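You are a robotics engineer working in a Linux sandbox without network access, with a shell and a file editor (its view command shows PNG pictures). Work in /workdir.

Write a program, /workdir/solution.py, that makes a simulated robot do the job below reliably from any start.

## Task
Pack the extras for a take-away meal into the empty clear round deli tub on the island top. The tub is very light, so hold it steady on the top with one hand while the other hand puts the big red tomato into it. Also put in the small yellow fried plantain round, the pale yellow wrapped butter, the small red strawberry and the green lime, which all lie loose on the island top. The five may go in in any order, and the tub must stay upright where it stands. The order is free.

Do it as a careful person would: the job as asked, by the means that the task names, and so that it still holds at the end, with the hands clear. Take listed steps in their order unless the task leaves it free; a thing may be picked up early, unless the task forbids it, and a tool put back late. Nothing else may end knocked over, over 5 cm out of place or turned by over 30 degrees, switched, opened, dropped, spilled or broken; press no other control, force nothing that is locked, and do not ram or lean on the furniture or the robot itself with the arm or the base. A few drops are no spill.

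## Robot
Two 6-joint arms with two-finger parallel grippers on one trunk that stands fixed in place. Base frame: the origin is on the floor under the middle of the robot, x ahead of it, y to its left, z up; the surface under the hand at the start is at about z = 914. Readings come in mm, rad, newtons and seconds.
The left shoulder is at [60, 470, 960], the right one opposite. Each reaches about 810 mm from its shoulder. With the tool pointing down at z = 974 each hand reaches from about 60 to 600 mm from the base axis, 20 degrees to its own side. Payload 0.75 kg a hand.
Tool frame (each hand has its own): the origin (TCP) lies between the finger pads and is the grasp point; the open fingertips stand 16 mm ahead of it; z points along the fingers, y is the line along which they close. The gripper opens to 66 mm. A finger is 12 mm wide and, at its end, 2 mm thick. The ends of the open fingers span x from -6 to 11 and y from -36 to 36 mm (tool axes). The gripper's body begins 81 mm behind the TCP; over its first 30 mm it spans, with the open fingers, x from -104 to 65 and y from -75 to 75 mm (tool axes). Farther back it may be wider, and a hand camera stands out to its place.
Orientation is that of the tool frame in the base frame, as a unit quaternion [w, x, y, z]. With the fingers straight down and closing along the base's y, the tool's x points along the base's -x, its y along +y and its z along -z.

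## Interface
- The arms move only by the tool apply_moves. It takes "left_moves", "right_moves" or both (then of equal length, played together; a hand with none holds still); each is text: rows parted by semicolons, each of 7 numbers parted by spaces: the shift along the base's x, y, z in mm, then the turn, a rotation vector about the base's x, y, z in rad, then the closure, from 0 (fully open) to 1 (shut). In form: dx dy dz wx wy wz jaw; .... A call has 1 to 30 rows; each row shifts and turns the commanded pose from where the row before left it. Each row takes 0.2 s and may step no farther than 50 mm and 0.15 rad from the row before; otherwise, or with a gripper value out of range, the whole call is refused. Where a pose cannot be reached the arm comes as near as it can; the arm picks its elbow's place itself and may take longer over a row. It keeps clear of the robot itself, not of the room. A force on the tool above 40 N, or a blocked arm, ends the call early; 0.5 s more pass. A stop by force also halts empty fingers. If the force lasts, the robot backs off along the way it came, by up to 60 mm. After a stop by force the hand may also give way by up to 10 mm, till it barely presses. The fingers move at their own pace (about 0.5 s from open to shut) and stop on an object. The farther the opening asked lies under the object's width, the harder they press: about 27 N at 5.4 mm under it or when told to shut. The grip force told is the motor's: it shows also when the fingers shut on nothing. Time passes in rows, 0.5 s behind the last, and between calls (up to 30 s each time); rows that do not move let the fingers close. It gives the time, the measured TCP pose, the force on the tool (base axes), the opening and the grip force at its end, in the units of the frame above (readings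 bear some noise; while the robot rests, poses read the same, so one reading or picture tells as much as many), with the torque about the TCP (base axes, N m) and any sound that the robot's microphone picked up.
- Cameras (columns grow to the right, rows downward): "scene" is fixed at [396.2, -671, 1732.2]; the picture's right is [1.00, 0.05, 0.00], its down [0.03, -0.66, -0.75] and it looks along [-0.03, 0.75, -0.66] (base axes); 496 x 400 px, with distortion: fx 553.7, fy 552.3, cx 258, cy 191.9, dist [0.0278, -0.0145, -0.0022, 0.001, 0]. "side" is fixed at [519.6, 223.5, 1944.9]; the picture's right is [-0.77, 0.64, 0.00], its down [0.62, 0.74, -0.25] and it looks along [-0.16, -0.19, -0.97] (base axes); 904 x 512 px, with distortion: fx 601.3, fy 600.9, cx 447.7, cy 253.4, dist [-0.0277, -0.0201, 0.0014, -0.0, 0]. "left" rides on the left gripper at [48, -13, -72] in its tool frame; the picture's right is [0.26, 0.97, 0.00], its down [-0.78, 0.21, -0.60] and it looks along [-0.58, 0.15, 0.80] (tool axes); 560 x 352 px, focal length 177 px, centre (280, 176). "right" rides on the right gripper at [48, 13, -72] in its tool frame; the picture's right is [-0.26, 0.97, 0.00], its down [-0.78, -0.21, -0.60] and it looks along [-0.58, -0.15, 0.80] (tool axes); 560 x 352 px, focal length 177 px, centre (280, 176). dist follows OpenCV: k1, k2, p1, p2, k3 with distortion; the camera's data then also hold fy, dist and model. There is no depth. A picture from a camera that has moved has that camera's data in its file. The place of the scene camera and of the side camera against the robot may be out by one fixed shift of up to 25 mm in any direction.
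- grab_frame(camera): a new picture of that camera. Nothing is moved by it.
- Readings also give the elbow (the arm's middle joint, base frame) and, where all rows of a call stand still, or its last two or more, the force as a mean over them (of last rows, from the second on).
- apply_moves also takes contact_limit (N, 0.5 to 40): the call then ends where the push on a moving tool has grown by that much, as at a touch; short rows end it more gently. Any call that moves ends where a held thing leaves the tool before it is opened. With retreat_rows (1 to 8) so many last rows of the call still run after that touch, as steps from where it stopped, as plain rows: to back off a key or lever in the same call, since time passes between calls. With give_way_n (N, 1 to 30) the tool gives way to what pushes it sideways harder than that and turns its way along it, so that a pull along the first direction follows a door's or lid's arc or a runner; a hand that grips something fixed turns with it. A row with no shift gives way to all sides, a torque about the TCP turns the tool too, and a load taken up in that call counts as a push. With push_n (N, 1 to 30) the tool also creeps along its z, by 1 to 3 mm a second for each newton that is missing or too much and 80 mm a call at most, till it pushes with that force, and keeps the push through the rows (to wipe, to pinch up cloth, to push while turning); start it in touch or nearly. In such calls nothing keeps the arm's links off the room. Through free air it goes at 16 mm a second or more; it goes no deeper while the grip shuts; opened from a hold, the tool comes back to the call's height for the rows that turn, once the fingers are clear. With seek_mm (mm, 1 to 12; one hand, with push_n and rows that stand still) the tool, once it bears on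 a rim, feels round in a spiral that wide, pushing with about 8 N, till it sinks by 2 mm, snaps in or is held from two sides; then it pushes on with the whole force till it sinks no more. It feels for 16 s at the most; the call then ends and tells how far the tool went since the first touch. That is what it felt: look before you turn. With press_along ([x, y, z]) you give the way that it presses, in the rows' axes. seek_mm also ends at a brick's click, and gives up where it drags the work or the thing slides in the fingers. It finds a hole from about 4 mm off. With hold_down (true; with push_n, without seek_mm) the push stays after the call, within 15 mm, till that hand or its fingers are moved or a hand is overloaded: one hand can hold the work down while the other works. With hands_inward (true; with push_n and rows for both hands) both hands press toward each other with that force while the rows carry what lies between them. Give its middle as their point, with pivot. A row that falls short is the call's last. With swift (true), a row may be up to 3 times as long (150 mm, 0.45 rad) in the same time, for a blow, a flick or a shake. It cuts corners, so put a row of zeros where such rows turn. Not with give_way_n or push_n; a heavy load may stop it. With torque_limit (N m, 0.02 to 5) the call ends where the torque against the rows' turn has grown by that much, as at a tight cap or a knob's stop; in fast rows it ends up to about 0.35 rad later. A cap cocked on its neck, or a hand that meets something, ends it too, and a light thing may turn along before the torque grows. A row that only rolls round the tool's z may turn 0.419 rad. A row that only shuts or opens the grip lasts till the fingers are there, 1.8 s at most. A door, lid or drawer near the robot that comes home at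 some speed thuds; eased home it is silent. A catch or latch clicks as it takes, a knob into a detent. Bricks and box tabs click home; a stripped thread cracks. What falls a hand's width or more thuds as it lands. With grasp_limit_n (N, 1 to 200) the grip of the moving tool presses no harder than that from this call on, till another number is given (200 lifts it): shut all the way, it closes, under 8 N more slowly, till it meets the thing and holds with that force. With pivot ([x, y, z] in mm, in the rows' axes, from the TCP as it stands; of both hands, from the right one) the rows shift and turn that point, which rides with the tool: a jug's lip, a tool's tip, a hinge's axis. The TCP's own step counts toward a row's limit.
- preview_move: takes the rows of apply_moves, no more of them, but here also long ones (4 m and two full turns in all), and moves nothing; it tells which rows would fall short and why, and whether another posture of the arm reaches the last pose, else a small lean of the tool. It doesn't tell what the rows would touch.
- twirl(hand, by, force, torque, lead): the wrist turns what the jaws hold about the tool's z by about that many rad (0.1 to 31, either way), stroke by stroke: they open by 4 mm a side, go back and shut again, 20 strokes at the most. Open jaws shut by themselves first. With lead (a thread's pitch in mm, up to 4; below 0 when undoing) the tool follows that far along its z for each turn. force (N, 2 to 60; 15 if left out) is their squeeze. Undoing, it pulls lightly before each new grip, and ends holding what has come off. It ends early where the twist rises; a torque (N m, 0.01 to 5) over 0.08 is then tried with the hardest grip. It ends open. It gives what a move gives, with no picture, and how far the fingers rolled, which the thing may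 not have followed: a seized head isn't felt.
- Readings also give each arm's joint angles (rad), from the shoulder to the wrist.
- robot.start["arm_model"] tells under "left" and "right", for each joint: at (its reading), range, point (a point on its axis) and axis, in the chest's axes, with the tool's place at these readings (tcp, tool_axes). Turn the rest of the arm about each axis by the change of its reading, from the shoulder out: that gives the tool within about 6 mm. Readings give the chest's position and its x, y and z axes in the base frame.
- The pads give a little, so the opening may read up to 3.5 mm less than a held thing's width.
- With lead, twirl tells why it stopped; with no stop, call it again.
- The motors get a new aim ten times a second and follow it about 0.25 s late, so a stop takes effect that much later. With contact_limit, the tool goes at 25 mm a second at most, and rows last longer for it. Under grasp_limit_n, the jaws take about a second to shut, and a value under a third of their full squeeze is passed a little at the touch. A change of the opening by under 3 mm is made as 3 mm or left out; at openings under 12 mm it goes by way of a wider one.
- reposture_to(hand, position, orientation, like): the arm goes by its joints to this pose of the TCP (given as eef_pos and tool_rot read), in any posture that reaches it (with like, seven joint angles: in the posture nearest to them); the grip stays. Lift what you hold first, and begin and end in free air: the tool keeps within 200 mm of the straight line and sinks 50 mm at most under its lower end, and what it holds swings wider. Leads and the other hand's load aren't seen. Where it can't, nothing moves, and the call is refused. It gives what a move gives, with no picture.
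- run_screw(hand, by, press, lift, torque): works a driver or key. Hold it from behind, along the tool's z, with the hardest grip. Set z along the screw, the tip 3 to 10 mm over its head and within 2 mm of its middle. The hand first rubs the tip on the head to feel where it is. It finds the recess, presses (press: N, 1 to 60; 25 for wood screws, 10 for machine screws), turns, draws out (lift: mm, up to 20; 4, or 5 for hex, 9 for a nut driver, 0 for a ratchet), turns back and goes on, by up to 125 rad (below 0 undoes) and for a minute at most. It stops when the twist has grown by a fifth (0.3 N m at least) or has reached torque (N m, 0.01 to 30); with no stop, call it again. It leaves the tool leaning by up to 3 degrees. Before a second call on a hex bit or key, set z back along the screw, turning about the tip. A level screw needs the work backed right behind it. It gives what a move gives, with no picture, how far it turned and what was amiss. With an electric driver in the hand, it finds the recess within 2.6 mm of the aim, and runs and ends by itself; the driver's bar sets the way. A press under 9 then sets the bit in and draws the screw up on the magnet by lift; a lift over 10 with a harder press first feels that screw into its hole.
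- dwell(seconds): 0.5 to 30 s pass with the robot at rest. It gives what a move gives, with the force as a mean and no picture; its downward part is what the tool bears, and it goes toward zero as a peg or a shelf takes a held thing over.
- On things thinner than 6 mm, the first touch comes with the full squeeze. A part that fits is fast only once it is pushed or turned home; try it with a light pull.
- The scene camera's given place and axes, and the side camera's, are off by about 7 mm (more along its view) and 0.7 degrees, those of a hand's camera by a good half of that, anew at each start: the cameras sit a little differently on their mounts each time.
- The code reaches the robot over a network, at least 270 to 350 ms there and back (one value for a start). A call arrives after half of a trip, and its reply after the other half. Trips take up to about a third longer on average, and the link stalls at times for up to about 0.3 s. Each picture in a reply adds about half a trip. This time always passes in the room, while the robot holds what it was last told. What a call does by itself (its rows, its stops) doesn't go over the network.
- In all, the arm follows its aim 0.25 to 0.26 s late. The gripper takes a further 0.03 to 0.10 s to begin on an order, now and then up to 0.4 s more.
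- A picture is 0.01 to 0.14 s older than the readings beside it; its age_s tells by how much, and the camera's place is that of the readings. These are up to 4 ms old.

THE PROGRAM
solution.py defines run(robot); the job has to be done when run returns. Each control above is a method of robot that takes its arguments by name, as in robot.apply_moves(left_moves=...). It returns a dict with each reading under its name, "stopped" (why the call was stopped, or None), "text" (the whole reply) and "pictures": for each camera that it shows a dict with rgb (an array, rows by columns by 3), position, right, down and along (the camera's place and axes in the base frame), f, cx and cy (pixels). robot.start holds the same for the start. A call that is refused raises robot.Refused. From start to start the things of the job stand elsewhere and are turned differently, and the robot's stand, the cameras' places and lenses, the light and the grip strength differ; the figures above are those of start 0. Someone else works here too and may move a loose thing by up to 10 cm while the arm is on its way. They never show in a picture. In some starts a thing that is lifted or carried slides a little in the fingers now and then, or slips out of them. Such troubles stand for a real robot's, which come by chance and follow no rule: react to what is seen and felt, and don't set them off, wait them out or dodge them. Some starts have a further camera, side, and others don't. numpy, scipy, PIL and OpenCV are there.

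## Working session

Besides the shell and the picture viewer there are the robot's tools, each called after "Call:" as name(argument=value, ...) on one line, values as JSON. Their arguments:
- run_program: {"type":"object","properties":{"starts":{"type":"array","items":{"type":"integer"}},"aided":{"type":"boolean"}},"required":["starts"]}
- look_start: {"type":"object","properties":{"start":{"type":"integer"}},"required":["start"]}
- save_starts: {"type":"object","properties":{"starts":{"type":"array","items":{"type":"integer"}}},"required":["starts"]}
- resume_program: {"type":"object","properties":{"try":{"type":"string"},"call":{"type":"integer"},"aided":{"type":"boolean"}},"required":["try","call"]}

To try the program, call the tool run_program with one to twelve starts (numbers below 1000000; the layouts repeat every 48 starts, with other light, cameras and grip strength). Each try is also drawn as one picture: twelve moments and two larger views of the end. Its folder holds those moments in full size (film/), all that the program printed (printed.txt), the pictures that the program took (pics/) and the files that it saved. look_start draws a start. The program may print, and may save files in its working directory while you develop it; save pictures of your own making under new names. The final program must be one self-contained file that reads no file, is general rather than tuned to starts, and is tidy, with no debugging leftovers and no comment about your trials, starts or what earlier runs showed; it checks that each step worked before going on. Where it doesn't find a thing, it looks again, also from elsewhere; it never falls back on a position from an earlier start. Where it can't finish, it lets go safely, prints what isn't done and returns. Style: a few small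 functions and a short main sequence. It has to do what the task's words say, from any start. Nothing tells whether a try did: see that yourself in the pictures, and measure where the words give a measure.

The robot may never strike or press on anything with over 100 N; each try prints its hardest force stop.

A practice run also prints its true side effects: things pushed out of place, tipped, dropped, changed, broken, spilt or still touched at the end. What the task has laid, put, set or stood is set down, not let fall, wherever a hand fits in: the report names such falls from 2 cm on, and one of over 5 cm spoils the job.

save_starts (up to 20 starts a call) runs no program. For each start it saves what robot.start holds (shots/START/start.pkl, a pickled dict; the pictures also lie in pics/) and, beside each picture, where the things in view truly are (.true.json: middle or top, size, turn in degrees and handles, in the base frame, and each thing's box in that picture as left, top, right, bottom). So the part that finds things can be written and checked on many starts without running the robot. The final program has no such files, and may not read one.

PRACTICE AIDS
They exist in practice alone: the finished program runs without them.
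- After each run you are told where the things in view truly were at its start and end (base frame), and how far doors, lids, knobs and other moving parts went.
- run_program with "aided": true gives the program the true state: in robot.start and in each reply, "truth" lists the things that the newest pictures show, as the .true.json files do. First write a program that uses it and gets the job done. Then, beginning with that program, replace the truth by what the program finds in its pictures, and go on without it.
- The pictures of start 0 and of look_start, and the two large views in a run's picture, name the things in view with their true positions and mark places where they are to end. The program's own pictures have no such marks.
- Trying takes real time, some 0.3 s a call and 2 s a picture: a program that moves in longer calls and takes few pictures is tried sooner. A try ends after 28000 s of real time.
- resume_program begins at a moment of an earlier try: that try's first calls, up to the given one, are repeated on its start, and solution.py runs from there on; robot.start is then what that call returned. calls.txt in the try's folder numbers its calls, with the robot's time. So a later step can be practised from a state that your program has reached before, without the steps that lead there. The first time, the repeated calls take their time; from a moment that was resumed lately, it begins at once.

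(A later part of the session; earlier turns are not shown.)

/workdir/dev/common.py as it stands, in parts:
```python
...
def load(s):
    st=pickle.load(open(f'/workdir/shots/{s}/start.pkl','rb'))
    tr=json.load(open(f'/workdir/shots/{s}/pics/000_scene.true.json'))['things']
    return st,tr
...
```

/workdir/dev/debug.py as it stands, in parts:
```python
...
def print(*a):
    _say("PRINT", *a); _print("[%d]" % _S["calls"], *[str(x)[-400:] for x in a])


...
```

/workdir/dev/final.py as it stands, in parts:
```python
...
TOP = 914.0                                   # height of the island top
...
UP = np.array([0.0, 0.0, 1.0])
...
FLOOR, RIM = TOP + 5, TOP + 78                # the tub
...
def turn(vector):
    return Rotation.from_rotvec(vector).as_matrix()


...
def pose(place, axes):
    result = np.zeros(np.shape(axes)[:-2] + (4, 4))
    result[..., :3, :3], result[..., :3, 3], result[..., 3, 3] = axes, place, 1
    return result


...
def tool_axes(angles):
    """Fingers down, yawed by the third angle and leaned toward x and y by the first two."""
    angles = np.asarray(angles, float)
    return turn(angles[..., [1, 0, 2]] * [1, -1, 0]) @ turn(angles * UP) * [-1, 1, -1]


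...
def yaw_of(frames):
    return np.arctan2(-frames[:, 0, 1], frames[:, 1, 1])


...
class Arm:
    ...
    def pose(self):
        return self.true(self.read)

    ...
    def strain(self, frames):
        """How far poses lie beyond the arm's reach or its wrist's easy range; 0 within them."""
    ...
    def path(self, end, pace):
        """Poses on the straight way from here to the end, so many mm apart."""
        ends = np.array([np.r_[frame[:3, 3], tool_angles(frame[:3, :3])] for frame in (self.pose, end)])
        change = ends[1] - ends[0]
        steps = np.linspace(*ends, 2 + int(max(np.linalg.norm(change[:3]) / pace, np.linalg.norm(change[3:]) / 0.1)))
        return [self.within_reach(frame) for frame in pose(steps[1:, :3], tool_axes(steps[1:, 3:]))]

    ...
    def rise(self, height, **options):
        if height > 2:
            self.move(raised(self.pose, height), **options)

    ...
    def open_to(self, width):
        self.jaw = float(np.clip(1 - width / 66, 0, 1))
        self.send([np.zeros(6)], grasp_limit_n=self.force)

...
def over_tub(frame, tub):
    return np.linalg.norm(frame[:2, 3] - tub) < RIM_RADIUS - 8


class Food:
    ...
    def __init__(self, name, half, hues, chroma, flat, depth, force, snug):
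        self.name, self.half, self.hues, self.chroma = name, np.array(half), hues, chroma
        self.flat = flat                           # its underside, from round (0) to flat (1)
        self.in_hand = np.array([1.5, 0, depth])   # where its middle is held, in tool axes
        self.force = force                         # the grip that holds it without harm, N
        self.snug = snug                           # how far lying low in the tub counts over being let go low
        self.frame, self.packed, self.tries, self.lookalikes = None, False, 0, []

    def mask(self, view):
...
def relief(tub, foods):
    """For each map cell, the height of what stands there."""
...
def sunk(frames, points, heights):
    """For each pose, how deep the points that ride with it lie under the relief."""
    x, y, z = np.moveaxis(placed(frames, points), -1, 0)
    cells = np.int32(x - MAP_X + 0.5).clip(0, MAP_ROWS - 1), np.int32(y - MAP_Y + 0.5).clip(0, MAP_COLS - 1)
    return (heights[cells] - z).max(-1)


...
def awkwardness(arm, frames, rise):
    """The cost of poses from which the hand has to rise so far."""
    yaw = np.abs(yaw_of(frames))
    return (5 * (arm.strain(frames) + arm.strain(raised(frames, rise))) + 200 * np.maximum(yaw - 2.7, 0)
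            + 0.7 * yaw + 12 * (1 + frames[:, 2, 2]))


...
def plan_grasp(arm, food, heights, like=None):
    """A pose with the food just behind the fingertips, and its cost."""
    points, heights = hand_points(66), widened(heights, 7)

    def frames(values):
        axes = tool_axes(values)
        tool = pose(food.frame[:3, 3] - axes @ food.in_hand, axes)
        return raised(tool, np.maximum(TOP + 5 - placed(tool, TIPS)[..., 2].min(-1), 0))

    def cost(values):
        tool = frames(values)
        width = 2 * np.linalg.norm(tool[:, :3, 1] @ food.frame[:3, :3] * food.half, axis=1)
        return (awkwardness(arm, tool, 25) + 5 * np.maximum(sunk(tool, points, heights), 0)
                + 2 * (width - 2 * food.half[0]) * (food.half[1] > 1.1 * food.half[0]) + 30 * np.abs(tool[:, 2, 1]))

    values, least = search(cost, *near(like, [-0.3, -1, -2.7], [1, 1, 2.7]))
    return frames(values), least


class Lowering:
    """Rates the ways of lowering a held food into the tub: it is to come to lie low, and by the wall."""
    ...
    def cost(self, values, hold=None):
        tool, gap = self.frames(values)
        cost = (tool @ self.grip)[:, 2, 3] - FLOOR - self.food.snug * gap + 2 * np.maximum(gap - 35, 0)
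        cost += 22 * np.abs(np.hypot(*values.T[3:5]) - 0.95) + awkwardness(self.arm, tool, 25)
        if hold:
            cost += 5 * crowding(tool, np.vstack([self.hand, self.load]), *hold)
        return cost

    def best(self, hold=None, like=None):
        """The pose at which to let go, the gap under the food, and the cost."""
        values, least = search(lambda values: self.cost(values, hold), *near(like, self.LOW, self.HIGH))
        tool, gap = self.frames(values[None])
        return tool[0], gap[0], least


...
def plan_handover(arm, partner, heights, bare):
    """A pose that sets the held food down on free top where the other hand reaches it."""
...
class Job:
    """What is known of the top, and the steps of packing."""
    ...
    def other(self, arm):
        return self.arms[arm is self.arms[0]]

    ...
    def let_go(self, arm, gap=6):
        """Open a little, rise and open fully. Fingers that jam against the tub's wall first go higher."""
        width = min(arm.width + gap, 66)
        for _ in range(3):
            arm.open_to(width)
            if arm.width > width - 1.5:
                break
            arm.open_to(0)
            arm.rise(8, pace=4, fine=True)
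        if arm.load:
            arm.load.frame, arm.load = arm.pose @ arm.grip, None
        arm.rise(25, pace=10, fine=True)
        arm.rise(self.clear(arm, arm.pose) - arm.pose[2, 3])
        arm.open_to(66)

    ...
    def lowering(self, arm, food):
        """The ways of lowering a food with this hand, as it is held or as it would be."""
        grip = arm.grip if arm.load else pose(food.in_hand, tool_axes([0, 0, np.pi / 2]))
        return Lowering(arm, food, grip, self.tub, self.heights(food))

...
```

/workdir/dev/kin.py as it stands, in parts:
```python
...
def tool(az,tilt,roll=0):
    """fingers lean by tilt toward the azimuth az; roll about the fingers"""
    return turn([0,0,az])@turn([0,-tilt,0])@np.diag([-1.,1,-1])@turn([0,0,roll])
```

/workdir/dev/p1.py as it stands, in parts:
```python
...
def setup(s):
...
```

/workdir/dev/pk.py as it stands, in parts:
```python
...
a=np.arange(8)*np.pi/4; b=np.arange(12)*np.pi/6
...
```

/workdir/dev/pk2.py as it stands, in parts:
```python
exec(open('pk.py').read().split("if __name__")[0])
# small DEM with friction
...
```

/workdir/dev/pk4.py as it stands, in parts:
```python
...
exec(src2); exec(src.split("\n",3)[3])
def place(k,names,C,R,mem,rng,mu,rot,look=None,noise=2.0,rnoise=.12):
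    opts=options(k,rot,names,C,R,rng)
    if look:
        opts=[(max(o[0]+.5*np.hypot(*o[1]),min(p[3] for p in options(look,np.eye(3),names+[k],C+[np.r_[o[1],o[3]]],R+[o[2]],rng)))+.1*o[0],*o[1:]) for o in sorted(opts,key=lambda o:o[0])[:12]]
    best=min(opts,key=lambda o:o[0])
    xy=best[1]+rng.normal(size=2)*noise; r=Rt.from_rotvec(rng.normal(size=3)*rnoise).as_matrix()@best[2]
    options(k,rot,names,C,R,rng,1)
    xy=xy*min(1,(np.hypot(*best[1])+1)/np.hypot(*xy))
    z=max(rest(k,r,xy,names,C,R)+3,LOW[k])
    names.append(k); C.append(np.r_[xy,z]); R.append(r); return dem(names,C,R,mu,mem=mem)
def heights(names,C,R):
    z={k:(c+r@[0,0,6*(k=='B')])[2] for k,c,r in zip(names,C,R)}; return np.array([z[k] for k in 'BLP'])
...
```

```bash
cd /workdir/dev; cat > pk5.py <<'EOF'
exec(open('pk4.py').read().split("if __name__")[0])
def base2(seed,mu,toppled,pitch,yaw,order):
    rng=np.random.default_rng(seed); names,C,R,mem=[],[],[],{}
    flip=Rt.from_rotvec([0,0,np.pi*rng.integers(2)]).as_matrix()
    rot=Rt.from_rotvec([0,0,np.radians(yaw)]).as_matrix()@Rt.from_rotvec([0,np.radians(pitch),0]).as_matrix()@Rt.from_rotvec([np.pi/2*toppled*rng.choice([-1,1]),0,0]).as_matrix()@flip
    for k in order:
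        if k=='B': mem=place('B',names,C,R,mem,rng,mu,rot,noise=3,rnoise=.2)
        else: mem=place(k,names,C,R,mem,rng,mu,Rt.from_rotvec([0,rng.uniform(-.6,.6)*(k in 'LP'),0]).as_matrix(),noise=2.5)
    return heights(names,C,R)
for spec in sys.argv[2:]:
    t0=time.time(); out=np.array([base2(s,0.8,*eval(spec)) for s in range(int(sys.argv[1]))])
    print('%-30s'%spec,'mean BLP',out.mean(0),'max pct 10/50/75/90/100',np.percentile(out.max(1),[10,50,75,90,100]),'%.0fs'%(time.time()-t0),flush=True)
EOF
(timeout 570 python3 pk5.py 20 "1,90,0,'STBLP'" "1,60,0,'STBLP'" "1,90,90,'STBLP'" "1,60,90,'STBLP'" "1,-60,90,'STBLP'" "1,40,90,'STBLP'" "1,-40,90,'STBLP'" "1,0,0,'STLPB'" "1,0,0,'STPLB'" > o0.txt &) ; (timeout 570 python3 pk5.py 20 "0,0,0,'STBLP'" "0,30,0,'STBLP'" "0,60,0,'STBLP'" "0,90,0,'STBLP'" "0,90,90,'STBLP'" "1,0,0,'STPBL'" "1,0,0,'STLBP'" "0,45,0,'STBLP'" "0,75,0,'STBLP'" > o1.txt &); sleep 320; cat o0.txt o1.txt
```

```text
1,90,0,'STBLP'                 mean BLP [79. 84. 83.] max pct 10/50/75/90/100 [82. 90. 92. 94. 96.] 28s
1,60,0,'STBLP'                 mean BLP [75. 88. 85.] max pct 10/50/75/90/100 [84. 90. 93. 94. 95.] 24s
1,90,90,'STBLP'                mean BLP [73. 74. 73.] max pct 10/50/75/90/100 [72. 76. 79. 82. 84.] 19s
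1,60,90,'STBLP'                mean BLP [76. 77. 81.] max pct 10/50/75/90/100 [74. 85. 88. 90. 91.] 21s
1,-60,90,'STBLP'               mean BLP [68. 82. 83.] max pct 10/50/75/90/100 [73. 87. 91. 92. 94.] 21s
1,40,90,'STBLP'                mean BLP [77. 86. 87.] max pct 10/50/75/90/100 [81. 90. 93. 93. 94.] 23s
1,-40,90,'STBLP'               mean BLP [68. 88. 84.] max pct 10/50/75/90/100 [84. 89. 92. 93. 94.] 22s
1,0,0,'STLPB'                  mean BLP [89. 58. 63.] max pct 10/50/75/90/100 [86. 90. 91. 92. 96.] 22s
1,0,0,'STPLB'                  mean BLP [89. 66. 52.] max pct 10/50/75/90/100 [85. 89. 91. 93. 97.] 19s
0,0,0,'STBLP'                  mean BLP [75. 75. 78.] max pct 10/50/75/90/100 [75. 79. 81. 87. 95.] 19s
0,30,0,'STBLP'                 mean BLP [76. 75. 74.] max pct 10/50/75/90/100 [74. 79. 83. 87. 91.] 23s
0,60,0,'STBLP'                 mean BLP [77. 74. 73.] max pct 10/50/75/90/100 [73. 79. 84. 87. 91.] 18s
0,90,0,'STBLP'                 mean BLP [73. 73. 73.] max pct 10/50/75/90/100 [72. 76. 78. 81. 88.] 17s
0,90,90,'STBLP'                mean BLP [79. 88. 81.] max pct 10/50/75/90/100 [86. 90. 91. 92. 95.] 24s
1,0,0,'STPBL'                  mean BLP [80. 92. 51.] max pct 10/50/75/90/100 [88. 92. 94. 95. 98.] 26s
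1,0,0,'STLBP'                  mean BLP [84. 57. 85.] max pct 10/50/75/90/100 [84. 87. 88. 90. 92.] 21s
0,45,0,'STBLP'                 mean BLP [78. 75. 76.] max pct 10/50/75/90/100 [76. 80. 84. 88. 92.] 18s
0,75,0,'STBLP'                 mean BLP [74. 74. 73.] max pct 10/50/75/90/100 [72. 77. 78. 83. 91.] 20s
```

```bash
cd /workdir/dev; sed -i 's/look=None,noise=2.0,rnoise=.12):/look=None,noise=2.0,rnoise=.12,fall=3):/; s/z=max(rest(k,r,xy,names,C,R)+3,LOW\[k\])/z=max(rest(k,r,xy,names,C,R)+fall,LOW[k])/' pk4.py; sed -i 's/def base2(seed,mu,toppled,pitch,yaw,order):/def base2(seed,mu,toppled,pitch,yaw,order,fall=3):/; s/noise=3,rnoise=.2)/noise=3,rnoise=.2,fall=fall)/' pk5.py
(timeout 570 python3 pk5.py 48 "0,30,0,'STBLP',30" "0,60,0,'STBLP',30" "0,75,0,'STBLP',30" "0,90,0,'STBLP',30" "0,90,0,'STBPL',30" "0,90,0,'STBLP',15" "0,0,0,'STBLP',30" > o0.txt &) ; (timeout 570 python3 pk5.py 48 "1,90,90,'STBLP',8" "1,75,90,'STBLP',8" "1,105,90,'STBLP',8" "1,90,70,'STBLP',8" "1,90,90,'STBLP',25" "1,90,90,'STBPL',8" "1,120,90,'STBLP',8" > o1.txt &); sleep 480; cat o0.txt o1.txt; cat plan.py | sed -n 55,125p >/dev/null; python3 -c "
import numpy as np
P=np.load('butter_pts.npy'); print(P.shape,P.min(0),P.max(0),P.mean(0))"
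```

```text
0,30,0,'STBLP',30              mean BLP [76. 75. 77.] max pct 10/50/75/90/100 [74. 81. 83. 89. 96.] 55s
0,60,0,'STBLP',30              mean BLP [77. 75. 76.] max pct 10/50/75/90/100 [76. 80. 85. 91. 95.] 55s
0,75,0,'STBLP',30              mean BLP [74. 74. 75.] max pct 10/50/75/90/100 [72. 77. 83. 86. 92.] 57s
0,90,0,'STBLP',30              mean BLP [72. 73. 74.] max pct 10/50/75/90/100 [71. 76. 81. 86. 92.] 55s
0,90,0,'STBPL',30              mean BLP [72. 79. 66.] max pct 10/50/75/90/100 [74. 78. 81. 88. 94.] 53s
0,90,0,'STBLP',15              mean BLP [73. 74. 74.] max pct 10/50/75/90/100 [72. 76. 81. 85. 95.] 52s
0,0,0,'STBLP',30               mean BLP [75. 76. 77.] max pct 10/50/75/90/100 [74. 79. 83. 90. 99.] 56s
1,90,90,'STBLP',8              mean BLP [73. 74. 73.] max pct 10/50/75/90/100 [72. 76. 80. 85. 89.] 52s
1,75,90,'STBLP',8              mean BLP [74. 73. 72.] max pct 10/50/75/90/100 [72. 76. 78. 83. 88.] 55s
1,105,90,'STBLP',8             mean BLP [71. 77. 79.] max pct 10/50/75/90/100 [73. 82. 88. 91. 96.] 57s
1,90,70,'STBLP',8              mean BLP [74. 74. 74.] max pct 10/50/75/90/100 [73. 77. 82. 86. 92.] 59s
1,90,90,'STBLP',25             mean BLP [73. 74. 74.] max pct 10/50/75/90/100 [72. 76. 82. 85. 94.] 60s
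1,90,90,'STBPL',8              mean BLP [73. 79. 66.] max pct 10/50/75/90/100 [75. 78. 81. 87. 95.] 48s
1,120,90,'STBLP',8             mean BLP [68. 79. 81.] max pct 10/50/75/90/100 [73. 86. 90. 93. 99.] 55s
(256, 3) [-35.64 -24.75 -31.  ] [36.63 22.77 30.  ] [ 0.66902344 -1.43085938 -6.609375  ]
```

```bash
cd /workdir/dev; python3 - <<'EOF'
import re
def sub(fn,a,b):
    s=open(fn).read(); assert s.count(a)==1,(fn,a,s.count(a)); open(fn,'w').write(s.replace(a,b))
sub('job.py','''            arm.rise(8, pace=4, fine=True)
        if arm.load:
''','''            arm.rise(8, pace=4, fine=True)
        in_empty_tub = over_tub(arm.pose, self.tub) and not any(food.packed for food in self.foods)
        if in_empty_tub or arm.width < width - 0.4:
            arm.open_to(arm.width - 3)   # fingers that touch the wall from within would lift the light tub
        if arm.load:
''')
sub('find.py','''        self.frame, self.packed, self.tries, self.lookalikes = None, False, 0, []
''','''        self.oblong = half[1] > 1.2 * half[0]      # then it takes the least room on end, its thin side to the wall
        self.frame, self.packed, self.tries, self.lookalikes = None, False, 0, []
''')
sub('plan.py','''        return (awkwardness(arm, tool, 25) + 5 * np.maximum(sunk(tool, points, heights), 0)
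                + 2 * (width - 2 * food.half[0]) * (food.half[1] > 1.1 * food.half[0]) + 30 * np.abs(tool[:, 2, 1]))
''','''        slant = np.minimum(np.abs(tool[:, :3, 2] @ food.frame[:3, 1]), 0.72)
        return (awkwardness(arm, tool, 25) + 5 * np.maximum(sunk(tool, points, heights), 0)
                + 30 * np.abs(tool[:, 2, 1]) + food.oblong * (2 * (width - 2 * food.half[0]) - 20 * slant))
''')
sub('plan.py','''    """A pose with the food just behind the fingertips, and its cost."""''','''    """A pose with the food just behind the fingertips, and its cost. An oblong food is taken aslant, to be upended."""''')
sub('plan.py','''        cost = (tool @ self.grip)[:, 2, 3] - FLOOR - self.food.snug * gap + 2 * np.maximum(gap - 35, 0)
        cost += 22 * np.abs(np.hypot(*values.T[3:5]) - 0.95) + awkwardness(self.arm, tool, 25)
''','''        lies, out = tool @ self.grip, np.hypot(*values.T[3:5])
        cost = lies[:, 2, 3] - FLOOR - self.food.snug * gap + 2 * np.maximum(gap - 35, 0)
        cost += 22 * np.abs(out - 0.95) + awkwardness(self.arm, tool, 25)
        if self.food.oblong:
            facing = np.abs((lies[:, :2, 0] * values[:, 3:5]).sum(1)) / (out + 1e-6)
            cost += 30 * np.linalg.norm(lies[:, :2, 1], axis=1) + 50 * (1 - facing)
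''')
sub('job.py','''pose(food.in_hand, tool_axes([0, 0, np.pi / 2]))''','''pose(food.in_hand, tool_axes([0.8 * food.oblong, 0, np.pi / 2]))''')
EOF
./build.sh; awk 'length>120' final.py; cat q9.py; cat sim.py | head -90; tail -20 ../runs/017_start8/solution.py | cut -c1-200
```

```text
1112 final.py
exec(open('lg.py').read())
import re
x, y = np.ogrid[MAP_X:MAP_X + MAP_ROWS, MAP_Y:MAP_Y + MAP_COLS]
R={}; rng=np.random.default_rng(0)
for run in sorted(glob.glob('/workdir/runs/02[01]*')):
    log,top=loadlog(run.split('/')[-1])
    L=open(run+'/log.txt').read().split('\n'); step=food=None; want={}
    for l in L:
        m=re.search(r'\] (--|==) (\w+) ?(\w*) ?(\w*)',l)
        if m:
            step=m.group(2)
            if step=='pack': food=m.group(3)
        if 'tub moved' in l and step in('put_in','hold_tub'): want[int(re.match(r'\[ *(\d+)',l).group(1))]=food
    for a,b in zip(log,log[1:]):
        if b['call'] in want and b['tag']=='scene':
            e=tub_evidence(mk(a),top)+tub_evidence(mk(b),top); t=b['tub']
            def margin(t):
                d=np.hypot(x-t[0],y-t[1]); return e[(d>25)&(d<115)].max()-e[d<=25].max()
            an=rng.uniform(0,7,4); r=rng.uniform(50,90,4)
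            R.setdefault(want[b['call']],[]).append([margin(t)]+[margin(t+rr*np.array([np.cos(q),np.sin(q)])) for q,rr in zip(an,r)])
for k,v in R.items():
    v=np.array(v); print(k,'still',np.sort(v[:,0])[-8:],'moved',np.percentile(v[:,1:],[5,10,25,50,75]))
import os,sys,time
os.environ['OMP_NUM_THREADS']=os.environ['OPENBLAS_NUM_THREADS']='1'
import numpy as np
PK={}; exec(open('pk2.py').read().split("if __name__=='__main__'")[0].replace("exec(open('pk.py').read().split(\"if __name__\")[0])",open('pk.py').read().split("if __name__")[0]),PK)
exec(open('p1.py').read().split("if __name__")[0])
cv2.setNumThreads(1)
np.set_printoptions(precision=0,suppress=True,linewidth=220)
KEY=dict(tomato='T',strawberry='S',butter='B',plantain='P',lime='L')
def body(food,frame,tub):
    F=frame@pose([0,0,-3 if food.name=='butter' else 0],turn(UP*np.pi/2) if food.name=='butter' else np.eye(3))
    return F[:3,3]-[*tub,TOP],F[:3,:3]
def unbody(food,c,r,tub):
    return pose(c+[*tub,TOP],r)@np.linalg.inv(pose([0,0,-3 if food.name=='butter' else 0],turn(UP*np.pi/2) if food.name=='butter' else np.eye(3)))
import pickle,hashlib
_pg=plan_grasp
def plan_grasp(arm,food,H,like=None):
    key='/tmp/gc/'+hashlib.md5(repr((arm.side,food.name,food.frame.round(1).tolist(),food.in_hand.tolist(),GV)).encode()).hexdigest()
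    if os.path.exists(key):
        try: return pickle.load(open(key,'rb'))
        except Exception: pass
    r=_pg(arm,food,H); os.makedirs('/tmp/gc',exist_ok=True); pickle.dump(r,open(key,'wb')); return r
FALLS=[]; GV=0; PITCHED=''; PITCHES=(-.8,-.4,0,.4,.8)
def plan_pitched(arm,food,heights,p):
    key='/tmp/gc/'+hashlib.md5(repr((arm.side,food.name,food.frame.round(1).tolist(),food.in_hand.tolist(),p,'p')).encode()).hexdigest()
    if os.path.exists(key):
        try: return pickle.load(open(key,'rb'))
        except Exception: pass
    points, heights = hand_points(66), widened(heights, 7)
    def frames(values):
        axes = tool_axes(values)
        tool = pose(food.frame[:3, 3] - axes @ food.in_hand, axes)
        return raised(tool, np.maximum(TOP + 5 - placed(tool, TIPS)[..., 2].min(-1), 0))
    def cost(values):
        tool = frames(values)
        width = 2 * np.linalg.norm(tool[:, :3, 1] @ food.frame[:3, :3] * food.half, axis=1)
        return (awkwardness(arm, tool, 25) + 5 * np.maximum(sunk(tool, points, heights), 0) + 40*np.abs(tool[:,2,0]-np.sin(p))
                + 2 * (width - 2 * food.half[0]) * (food.half[1] > 1.1 * food.half[0]) + 30 * np.abs(tool[:, 2, 1]))
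    values, least = search(cost, [-0.8, -1, -2.7], [1, 1, 2.7])
    r=frames(values), least; pickle.dump(r,open(key,'wb')); return r
def LOWERING(a,f,g,tub,H,order,byk): return Lowering(a,f,g,tub,H)
def simulate(s,order,mu=0.6,verbose=False):
    arms,foods,tub=setup(s); rng=np.random.default_rng(s)
    byk={KEY[f.name]:f for f in foods}; names,C,R_=[],[],[]; mem={}; info=[]; falls={}
    for k in order:
        f=byk[k]; H=relief(tub,[g for g in foods if g is not f])
        plans={a:plan_grasp(a,f,H) for a in arms}
        nominal=pose(f.in_hand,tool_axes([0,0,np.pi/2]))
        arm=min(arms,key=lambda a:LOWERING(a,f,nominal,tub,H,order,byk).best()[2]+8*(plans[a][1]>HOPELESS)); other=arms[arm is arms[0]]
        grasp,cost=plans[arm]; hand=''
        if cost>HOPELESS:
            hand='*'; g2=plans[other][0]; other.load=f; other.grip=np.linalg.inv(g2)@f.frame; other.read=g2
            f.frame=plan_handover(other,arm,H,np.pad(np.ones((450,700),np.uint8),((100,150),(300,300))))@other.grip; other.load=None
            grasp,cost=plan_grasp(arm,f,H)
        if k in PITCHED:
            opts=[]
            for p in PITCHES:
                g,c=plan_pitched(arm,f,H,p)
                if c<HOPELESS: opts.append((0.5*c+LOWERING(arm,f,np.linalg.inv(g)@f.frame,tub,H,order,byk).best()[2],p,g))
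            if opts: _,p,grasp=min(opts,key=lambda o:o[0]); hand+='p%+d'%round(p*10)
        grip=np.linalg.inv(grasp)@f.frame; low=LOWERING(arm,f,grip,tub,H,order,byk); hold=None; extra=''
        if k=='T':
            hold=None
        tool,gap,c=low.best(hold)
        c0,r0=body(f,tool@grip,tub); c0=c0+np.r_[rng.normal(size=2)*2,0]
        r0=turn(rng.normal(size=3)*0.06)@r0
        for _ in range(30):
            W=PK['SH'][k]@r0.T+c0; rr=np.hypot(*W.T[:2]); d=np.where(W[:,2]<78,rr-PK['rad'](W[:,2]),-9); j=d.argmax()
            if d[j]<0.2: break
            c0[:2]-=W[j,:2]/rr[j]*0.5
        PK['HI']={kk:(PK['SH'][kk]@q.T@PK['D'].T).max(0)+PK['D']@c for kk,c,q in zip(names,C,R_)}
        c0[2]=max(c0[2],min(PK['rest'](k,r0,c0[:2],names,C,R_),c0[2]+12))
        if k=='B': extra=' roll%3.0f pitch%3.0f'%(np.degrees(np.arcsin(r0[2,1]*-np.sign(r0[:2,1]@c0[:2]))),np.degrees(np.arcsin(abs(r0[2,0]))))
        names.append(k); C.append(c0.copy()); R_.append(r0); mem=PK['dem'](names,C,R_,mu,mem=mem)
        falls[k]=c0[2]-C[-1][2]
        for kk,cc,rr in zip(names,C,R_): byk[kk].frame=unbody(byk[kk],cc,rr,tub)
        info.append('%s%s%s b%4.0f r%2.0f z%3.0f l%2.0f>%2.0f%s'%(k,arm.side[0],hand or ' ',np.degrees(np.angle(complex(*c0[:2])/complex(*(tub-min(arms,key=lambda a:np.linalg.norm(tub-a.shoulder[:2])).shoulder[:2])))),np.hypot(*c0[:2]),c0[2],np.degrees(np.arccos(-tool[2,2])),C[-1][2],extra))
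    z={k:(c+r@[0,0,6*(k=='B')])[2] for k,c,r in zip(names,C,R_)}
    print('%2d'%s,[int(np.linalg.norm(tub-a.shoulder[:2])) for a in arms],' | '.join(info),'|| Br%2.0f'%np.hypot(*C[names.index('B')][:2]),np.array([z[k] for k in 'TSBPL']),flush=True)
    FALLS.append([falls[k] for k in 'TSBPL'])
    return [z[k] for k in 'TSBPL']
if __name__=='__main__':
    for x in sys.argv[3:]: exec(open(x).read() if x.endswith('.py') else x)
    out=np.array([simulate(s,sys.argv[1]) for s in eval(sys.argv[2])])
    print('median',np.median(out,0),'mean max %.1f'%out.max(1).mean(),'max pct',np.percentile(out.max(1),[25,50,75,90,100]),'LP',np.percentile(out[:,3:].max(1),[50,75,90,100]),'falls',np.median(FALLS,0),np.percentile(FALLS,95,axis=0))

def tub_evidence(*a):
    e = _plain_evidence(*a); _S.setdefault("ev", []).append(e); return e


_plain_run = run


def run(robot):
    t0 = _time.time()
    try:
        _plain_run(_Robot(robot))
    except Exception:
        print(_tb.format_exc())
    _settle()
    _say("end; cpu %.0f real %.0f" % (_time.process_time(), _time.time() - t0))
    _pickle.dump((_LOG, _S.get("top")), open("log.pkl", "wb"))
    _pickle.dump((robot.start, _CALLS), open("calls.pkl", "wb"))

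_wrap(Arm, "feel", after=lambda r, arm, t, pace=30, fine=False: _say("     felt", r, "err", arm.pose[:3, 3] - t[:3, 3], "slack", arm.slack))
```

```bash
cd /workdir/dev; cat p1.py; cat > sim2.py <<'EOF'
import os,sys,time
os.environ['OMP_NUM_THREADS']=os.environ['OPENBLAS_NUM_THREADS']='1'
import numpy as np
PK={}; exec(open('pk2.py').read().split("if __name__=='__main__'")[0].replace("exec(open('pk.py').read().split(\"if __name__\")[0])",open('pk.py').read().split("if __name__")[0]),PK)
exec(open('p1.py').read().split("if __name__")[0])
exec(open(sys.argv[1]).read())
cv2.setNumThreads(1)
np.set_printoptions(precision=0,suppress=True,linewidth=220)
KEY=dict(tomato='T',strawberry='S',butter='B',plantain='P',lime='L')
def body(food,frame,tub):
    F=frame@pose([0,0,-3 if food.name=='butter' else 0],turn(UP*np.pi/2) if food.name=='butter' else np.eye(3))
    return F[:3,3]-[*tub,TOP],F[:3,:3]
def unbody(food,c,r,tub):
    return pose(c+[*tub,TOP],r)@np.linalg.inv(pose([0,0,-3 if food.name=='butter' else 0],turn(UP*np.pi/2) if food.name=='butter' else np.eye(3)))
TOPPLED=0; SEED=0; MU=0.8; ORDER='STBLP'
import pickle,copy
def simulate(s):
    arms,foods,tub=setup(s); rng=np.random.default_rng(s+SEED)
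    byk={KEY[f.name]:f for f in foods}; names,C,R_=[],[],[]; mem={}; info=[]
    if TOPPLED:
        f=byk['B']; f.frame=pose([*f.frame[:2,3],TOP+24],f.frame[:3,:3]@turn([0,rng.choice([-1,1])*np.pi/2,0]))
    cache='/tmp/st_%d_%d.pkl'%(s,SEED)
    for k in ORDER:
        f=byk[k]
        if k in 'ST' and os.path.exists(cache):
            names,C,R_,mem=pickle.load(open(cache,'rb'))
            for kk,cc,rr in zip(names,C,R_): byk[kk].frame=unbody(byk[kk],cc,rr,tub)
            continue
        H=relief(tub,[g for g in foods if g is not f])
        plans={a:plan_grasp(a,f,H) for a in arms}; costs={a:plans[a][1] for a in arms}
        reaches={a:costs[a]<min(costs.values())+8 for a in arms}
        job=Job.__new__(Job); job.arms,job.foods,job.tub=arms,foods,tub
        arm=min(arms,key=lambda a:job.lowering(a,f).best()[2]+8*(not reaches[a])); other=arms[arm is arms[0]]
        grasp,cost=plans[arm]; hand=' '
        if not reaches[arm]:
            hand='*'; g2=plans[other][0]; other.load=f; other.grip=np.linalg.inv(g2)@f.frame; other.read=g2
            ho=plan_handover(other,arm,H,np.pad(np.ones((450,700),np.uint8),((100,150),(300,300))))
            if other.strain(ho[None])[0]>1: hand='!'
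            f.frame=ho@other.grip; other.load=None
            grasp,cost=plan_grasp(arm,f,H)
        grip=np.linalg.inv(grasp)@f.frame; low=Lowering(arm,f,grip,tub,H)
        tool,gap,c=low.best(None)
        c0,r0=body(f,tool@grip,tub); c0=c0+np.r_[rng.normal(size=2)*2.5,0]
        r0=turn(rng.normal(size=3)*0.12)@r0
        if k=='B' and rng.integers(2): r0=r0@turn(UP*np.pi)
        for _ in range(30):
            W=PK['SH'][k]@r0.T+c0; rr=np.hypot(*W.T[:2]); d=np.where(W[:,2]<78,rr-PK['rad'](W[:,2]),-9); j=d.argmax()
            if d[j]<0.2: break
            c0[:2]-=W[j,:2]/rr[j]*0.5
        PK['HI']={kk:(PK['SH'][kk]@q.T@PK['D'].T).max(0)+PK['D']@c for kk,c,q in zip(names,C,R_)}
        c0[2]=max(c0[2],min(PK['rest'](k,r0,c0[:2],names,C,R_),c0[2]+12))
        names.append(k); C.append(c0.copy()); R_.append(r0); mem=PK['dem'](names,C,R_,MU,mem=mem)
        for kk,cc,rr in zip(names,C,R_): byk[kk].frame=unbody(byk[kk],cc,rr,tub)
        if k=='T': pickle.dump((names,C,R_,mem),open(cache,'wb'))
        if k=='B':
            L=tool@grip; u=(L[:2,3]-tub)/np.linalg.norm(L[:2,3]-tub)
            info.append('%s%s gcost%3.0f glean%3.0f | lean%3.0f yaw%4.0f pitch%3.0f face%3.0f opp%4.0f r%2.0f z%3.0f strain%2.0f > r%2.0f z%2.0f'%(arm.side[0],hand,cost,np.degrees(np.arccos(-grasp[2,2])),np.degrees(np.arccos(-tool[2,2])),np.degrees(yaw_of(tool[None])[0]),
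                np.degrees(np.arcsin(abs(L[2,1]))),np.degrees(np.arccos(abs(L[:2,0]@u))),np.degrees(np.arccos(-u@C[1][:2]/np.hypot(*C[1][:2]))),np.hypot(*c0[:2]),c0[2],arm.strain(tool[None])[0],np.hypot(*C[-1][:2]),C[-1][2]))
    z={k:(c+r@[0,0,6*(k=='B')])[2] for k,c,r in zip(names,C,R_)}
    print('%2d'%s,[int(np.linalg.norm(tub-a.shoulder[:2])) for a in arms],' | '.join(info),'||',np.array([z[k] for k in 'BLP']),flush=True)
    return [z[k] for k in 'BLP']
for x in sys.argv[3:]: exec(open(x).read() if x.endswith('.py') else x)
out=np.array([simulate(s) for s in eval(sys.argv[2])])
print('MEAN',out.mean(0),'mean max %.1f'%out.max(1).mean(),'max pct 25/50/75/90/100',np.percentile(out.max(1),[25,50,75,90,100]))
EOF
time python3 sim2.py final.py "range(2)"
```

```text
exec(open('core.py').read()+open('find.py').read()+open('plan.py').read())
from common import load
import sys,time
np.set_printoptions(precision=2,suppress=True,linewidth=200)
class R: pass
def setup(s):
    st,tr=load(s); r=R(); r.start=st
    arms=[Arm(r,'left'),Arm(r,'right')]
    foods=menu()
    import json,glob
    T={}
    for fn in glob.glob(f'/workdir/shots/{s}/pics/*.true.json'):
        for t in json.load(open(fn))['things']: T[t['name']]=t
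    for f in foods:
        t=[t for n,t in T.items() if f.name in n][0]
        f.frame=pose([*t['centre'][:2],TOP+f.half[2]],turn(np.radians(t['yaw']+90)*UP))
    return arms,foods,np.array(T['empty deli tub']['centre'][:2])
if __name__=='__main__':
  for s in map(int,sys.argv[1:]):
    arms,foods,tub=setup(s)
    print('start',s,[int(np.linalg.norm(tub-a.shoulder[:2])) for a in arms])
    f=foods[1]; H=relief(tub,foods[2:])
    for a in arms:
        if np.linalg.norm(tub-a.shoulder[:2])>700: continue
        low=Lowering(a,f,pose(f.in_hand,np.eye(3)),tub,H); b=arms[a is arms[0]]
        hold,c=plan_hold(b,low); tool,c2=low.best(hold)
        print('  ',a.side,'free %.1f held %.1f'%(low.best()[1],c2),hold[1],tool_angles(hold[0][:3,:3]),hold[0][:3,3]-[*tub,TOP],'strain',b.strain(hold[0][None]),'put',tool_angles(tool[:3,:3]),(tool@low.grip)[:3,3]-[*tub,TOP])
 0 [556, 793] l  gcost -5 glean 23 | lean 59 yaw 132 pitch 82 face 15 opp  50 r26 z 88 strain 0 > r22 z71 || [70. 74. 71.]
 1 [675, 577] r  gcost-11 glean 46 | lean 44 yaw-122 pitch 90 face 14 opp  62 r25 z 94 strain 0 > r25 z76 || [74. 67. 74.]
MEAN [72. 71. 72.] mean max 74.1 max pct 25/50/75/90/100 [74. 74. 74. 74. 74.]
real	0m13.769s
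user	0m12.944s
sys	0m0.489s
```

```bash
cd /workdir/dev; (python3 sim2.py final.py "range(48)" > n0.txt; python3 sim2.py final.py "range(48)" TOPPLED=1 > n1.txt) & sleep 20; (python3 sim2.py final_023.py "range(47,-1,-1)" > p0.txt;  python3 sim2.py final_023.py "range(48)" TOPPLED=1 > p1.txt) & sleep 540; tail -n1 n0.txt n1.txt p0.txt p1.txt; cat n0.txt
```

```text
==> n0.txt <==
MEAN [74. 72. 71.] mean max 78.1 max pct 25/50/75/90/100 [75. 78. 80. 84. 92.]

==> n1.txt <==
MEAN [76. 71. 71.] mean max 78.5 max pct 25/50/75/90/100 [74. 78. 81. 85. 95.]

==> p0.txt <==
MEAN [75. 73. 74.] mean max 79.8 max pct 25/50/75/90/100 [76. 79. 82. 87. 94.]

==> p1.txt <==
MEAN [72. 77. 82.] mean max 84.1 max pct 25/50/75/90/100 [80. 84. 88. 94. 98.]
 0 [556, 793] l  gcost -5 glean 23 | lean 59 yaw 132 pitch 82 face 15 opp  44 r24 z 88 strain 0 > r25 z74 || [74. 74. 79.]
 1 [675, 577] r  gcost-11 glean 46 | lean 44 yaw-122 pitch 90 face 14 opp  59 r25 z 94 strain 0 > r30 z76 || [73. 67. 66.]
 2 [553, 664] l  gcost-10 glean 46 | lean 44 yaw 117 pitch 89 face 14 opp   8 r26 z 94 strain 0 > r26 z72 || [72. 73. 62.]
 3 [563, 750] l* gcost -9 glean 41 | lean 50 yaw  76 pitch 89 face 11 opp  39 r25 z 92 strain 0 > r25 z76 || [70. 88. 92.]
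 4 [571, 657] r  gcost-10 glean 45 | lean 44 yaw-109 pitch 89 face 12 opp   1 r23 z 92 strain 0 > r26 z81 || [78. 70. 64.]
 5 [579, 700] r  gcost-10 glean 46 | lean 53 yaw-115 pitch 80 face 16 opp  36 r27 z 92 strain 0 > r28 z74 || [70. 72. 78.]
 6 [654, 658] l* gcost-11 glean 46 | lean 45 yaw 124 pitch 89 face 17 opp  15 r23 z 94 strain 0 > r27 z74 || [74. 79. 81.]
 7 [689, 639] r  gcost-10 glean 45 | lean 45 yaw-122 pitch 90 face 12 opp  76 r24 z 94 strain 0 > r26 z78 || [71. 77. 71.]
 8 [629, 683] r  gcost-10 glean 46 | lean 48 yaw-121 pitch 84 face 16 opp  10 r25 z 92 strain 0 > r26 z73 || [71. 71. 75.]
 9 [592, 721] r  gcost-11 glean 46 | lean 58 yaw-121 pitch 75 face 16 opp  38 r20 z 91 strain 0 > r27 z83 || [82. 69. 71.]
10 [547, 722] l  gcost -4 glean 58 | lean 35 yaw  97 pitch 90 face 15 opp  12 r24 z 88 strain 0 > r23 z69 || [67. 81. 71.]
11 [660, 619] r  gcost-10 glean 46 | lean 43 yaw-114 pitch 89 face 17 opp   0 r29 z 94 strain 0 > r23 z72 || [68. 76. 69.]
12 [562, 722] l  gcost-11 glean 46 | lean 45 yaw 100 pitch 87 face 16 opp  23 r25 z 92 strain 0 > r26 z75 || [76. 73. 64.]
13 [675, 614] r  gcost-10 glean 46 | lean 44 yaw -99 pitch 89 face 13 opp  63 r28 z 93 strain 0 > r26 z81 || [81. 69. 74.]
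14 [578, 697] r  gcost-10 glean 45 | lean 50 yaw-106 pitch 85 face 16 opp  15 r20 z 92 strain 0 > r25 z79 || [78. 83. 83.]
15 [534, 717] l  gcost -9 glean 51 | lean 39 yaw  73 pitch 90 face 16 opp   7 r27 z 94 strain 0 > r24 z73 || [74. 72. 62.]
16 [585, 690] l  gcost -9 glean 52 | lean 39 yaw  88 pitch 90 face 16 opp  30 r24 z 92 strain 0 > r27 z69 || [67. 75. 71.]
17 [491, 775] l  gcost-11 glean 46 | lean 44 yaw 119 pitch 89 face 13 opp  25 r23 z 95 strain 0 > r32 z86 || [82. 84. 79.]
18 [553, 704] r  gcost-11 glean 46 | lean 52 yaw-117 pitch 82 face 17 opp  67 r21 z 91 strain 0 > r27 z78 || [77. 69. 66.]
19 [524, 712] l  gcost-10 glean 46 | lean 44 yaw 104 pitch 90 face 11 opp  11 r22 z 94 strain 0 > r24 z68 || [65. 72. 63.]
20 [682, 725] r  gcost-10 glean 46 | lean 59 yaw-129 pitch 75 face 15 opp  13 r24 z 91 strain 0 > r23 z60 || [53. 78. 73.]
21 [489, 772] l  gcost-10 glean 43 | lean 47 yaw  77 pitch 89 face 16 opp  25 r24 z 92 strain 0 > r26 z78 || [79. 74. 67.]
22 [485, 716] l  gcost-10 glean 46 | lean 43 yaw 124 pitch 90 face 15 opp  17 r27 z 94 strain 0 > r23 z72 || [75. 70. 65.]
23 [640, 629] r  gcost -9 glean 39 | lean 51 yaw-115 pitch 90 face 14 opp  73 r25 z 93 strain 0 > r26 z79 || [78. 73. 71.]
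24 [637, 607] r  gcost-10 glean 46 | lean 44 yaw-109 pitch 90 face  9 opp  81 r24 z 94 strain 0 > r33 z81 || [79. 57. 72.]
25 [572, 714] l  gcost -7 glean 60 | lean 31 yaw 124 pitch 90 face  7 opp  93 r24 z 92 strain 0 > r30 z82 || [80. 64. 66.]
26 [644, 621] r  gcost-11 glean 46 | lean 43 yaw-116 pitch 90 face 15 opp  55 r25 z 94 strain 0 > r18 z72 || [77. 74. 92.]
27 [565, 902] l* gcost-11 glean 46 | lean 45 yaw 112 pitch 88 face 15 opp   8 r27 z 93 strain 0 > r21 z71 || [68. 70. 64.]
28 [621, 711] l  gcost -9 glean 52 | lean 38 yaw 123 pitch 90 face 14 opp  91 r28 z 94 strain 0 > r25 z79 || [77. 66. 65.]
29 [638, 681] r  gcost-10 glean 46 | lean 44 yaw-112 pitch 89 face 12 opp  31 r27 z 93 strain 0 > r26 z84 || [86. 83. 81.]
30 [618, 643] r  gcost-10 glean 46 | lean 44 yaw-113 pitch 89 face 10 opp  49 r21 z 93 strain 0 > r25 z72 || [71. 72. 67.]
31 [580, 738] l* gcost-11 glean 46 | lean 44 yaw  95 pitch 90 face 14 opp  63 r25 z 94 strain 0 > r24 z78 || [80. 67. 66.]
32 [640, 678] l  gcost-10 glean 46 | lean 44 yaw 112 pitch 89 face 18 opp  97 r24 z 94 strain 0 > r27 z82 || [81. 64. 65.]
33 [651, 682] l  gcost -9 glean 49 | lean 43 yaw 105 pitch 88 face 15 opp  20 r23 z 90 strain 0 > r25 z70 || [69. 79. 67.]
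34 [664, 673] r  gcost-10 glean 44 | lean 46 yaw-121 pitch 90 face 17 opp  29 r26 z 94 strain 0 > r24 z69 || [69. 74. 73.]
35 [665, 576] r  gcost-10 glean 46 | lean 44 yaw -88 pitch 90 face 16 opp  21 r22 z 93 strain 0 > r27 z77 || [76. 76. 71.]
36 [606, 743] l* gcost-11 glean 46 | lean 44 yaw 128 pitch 89 face 12 opp  40 r26 z 94 strain 0 > r24 z73 || [76. 71. 74.]
37 [586, 685] l  gcost -6 glean 37 | lean 55 yaw-152 pitch 89 face 15 opp  28 r24 z 97 strain 0 > r26 z71 || [68. 77. 69.]
38 [592, 561] r  gcost-10 glean 46 | lean 44 yaw  12 pitch 90 face 15 opp  33 r24 z 93 strain 0 > r24 z69 || [69. 73. 67.]
39 [560, 664] r  gcost-10 glean 44 | lean 47 yaw -84 pitch 89 face 14 opp  52 r27 z 93 strain 0 > r28 z85 || [85. 54. 73.]
40 [627, 605] r  gcost-11 glean 46 | lean 44 yaw-114 pitch 89 face 16 opp  70 r27 z 93 strain 0 > r24 z76 || [79. 67. 67.]
41 [536, 749] l  gcost-10 glean 50 | lean 41 yaw 103 pitch 88 face 17 opp  19 r23 z 92 strain 0 > r25 z77 || [77. 72. 84.]
42 [510, 728] l  gcost-11 glean 46 | lean 42 yaw 109 pitch 88 face 11 opp  43 r23 z 93 strain 0 > r25 z76 || [73. 71. 73.]
43 [560, 720] l  gcost -6 glean 27 | lean 60 yaw 107 pitch 87 face 15 opp  46 r24 z 92 strain 0 > r28 z78 || [77. 68. 69.]
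44 [559, 719] r  gcost-10 glean 46 | lean 58 yaw-115 pitch 75 face 14 opp  35 r28 z 91 strain 0 > r24 z74 || [72. 70. 64.]
45 [576, 731] l  gcost-10 glean 44 | lean 46 yaw 101 pitch 90 face 15 opp  11 r22 z 93 strain 0 > r24 z70 || [64. 76. 76.]
46 [580, 689] r  gcost-10 glean 46 | lean 48 yaw-117 pitch 85 face 17 opp  11 r22 z 92 strain 0 > r25 z73 || [71. 71. 63.]
47 [589, 648] r  gcost-10 glean 46 | lean 45 yaw-116 pitch 89 face 14 opp  16 r23 z 94 strain 0 > r21 z74 || [73. 71. 79.]
MEAN [74. 72. 71.] mean max 78.1 max pct 25/50/75/90/100 [75. 78. 80. 84. 92.]
```

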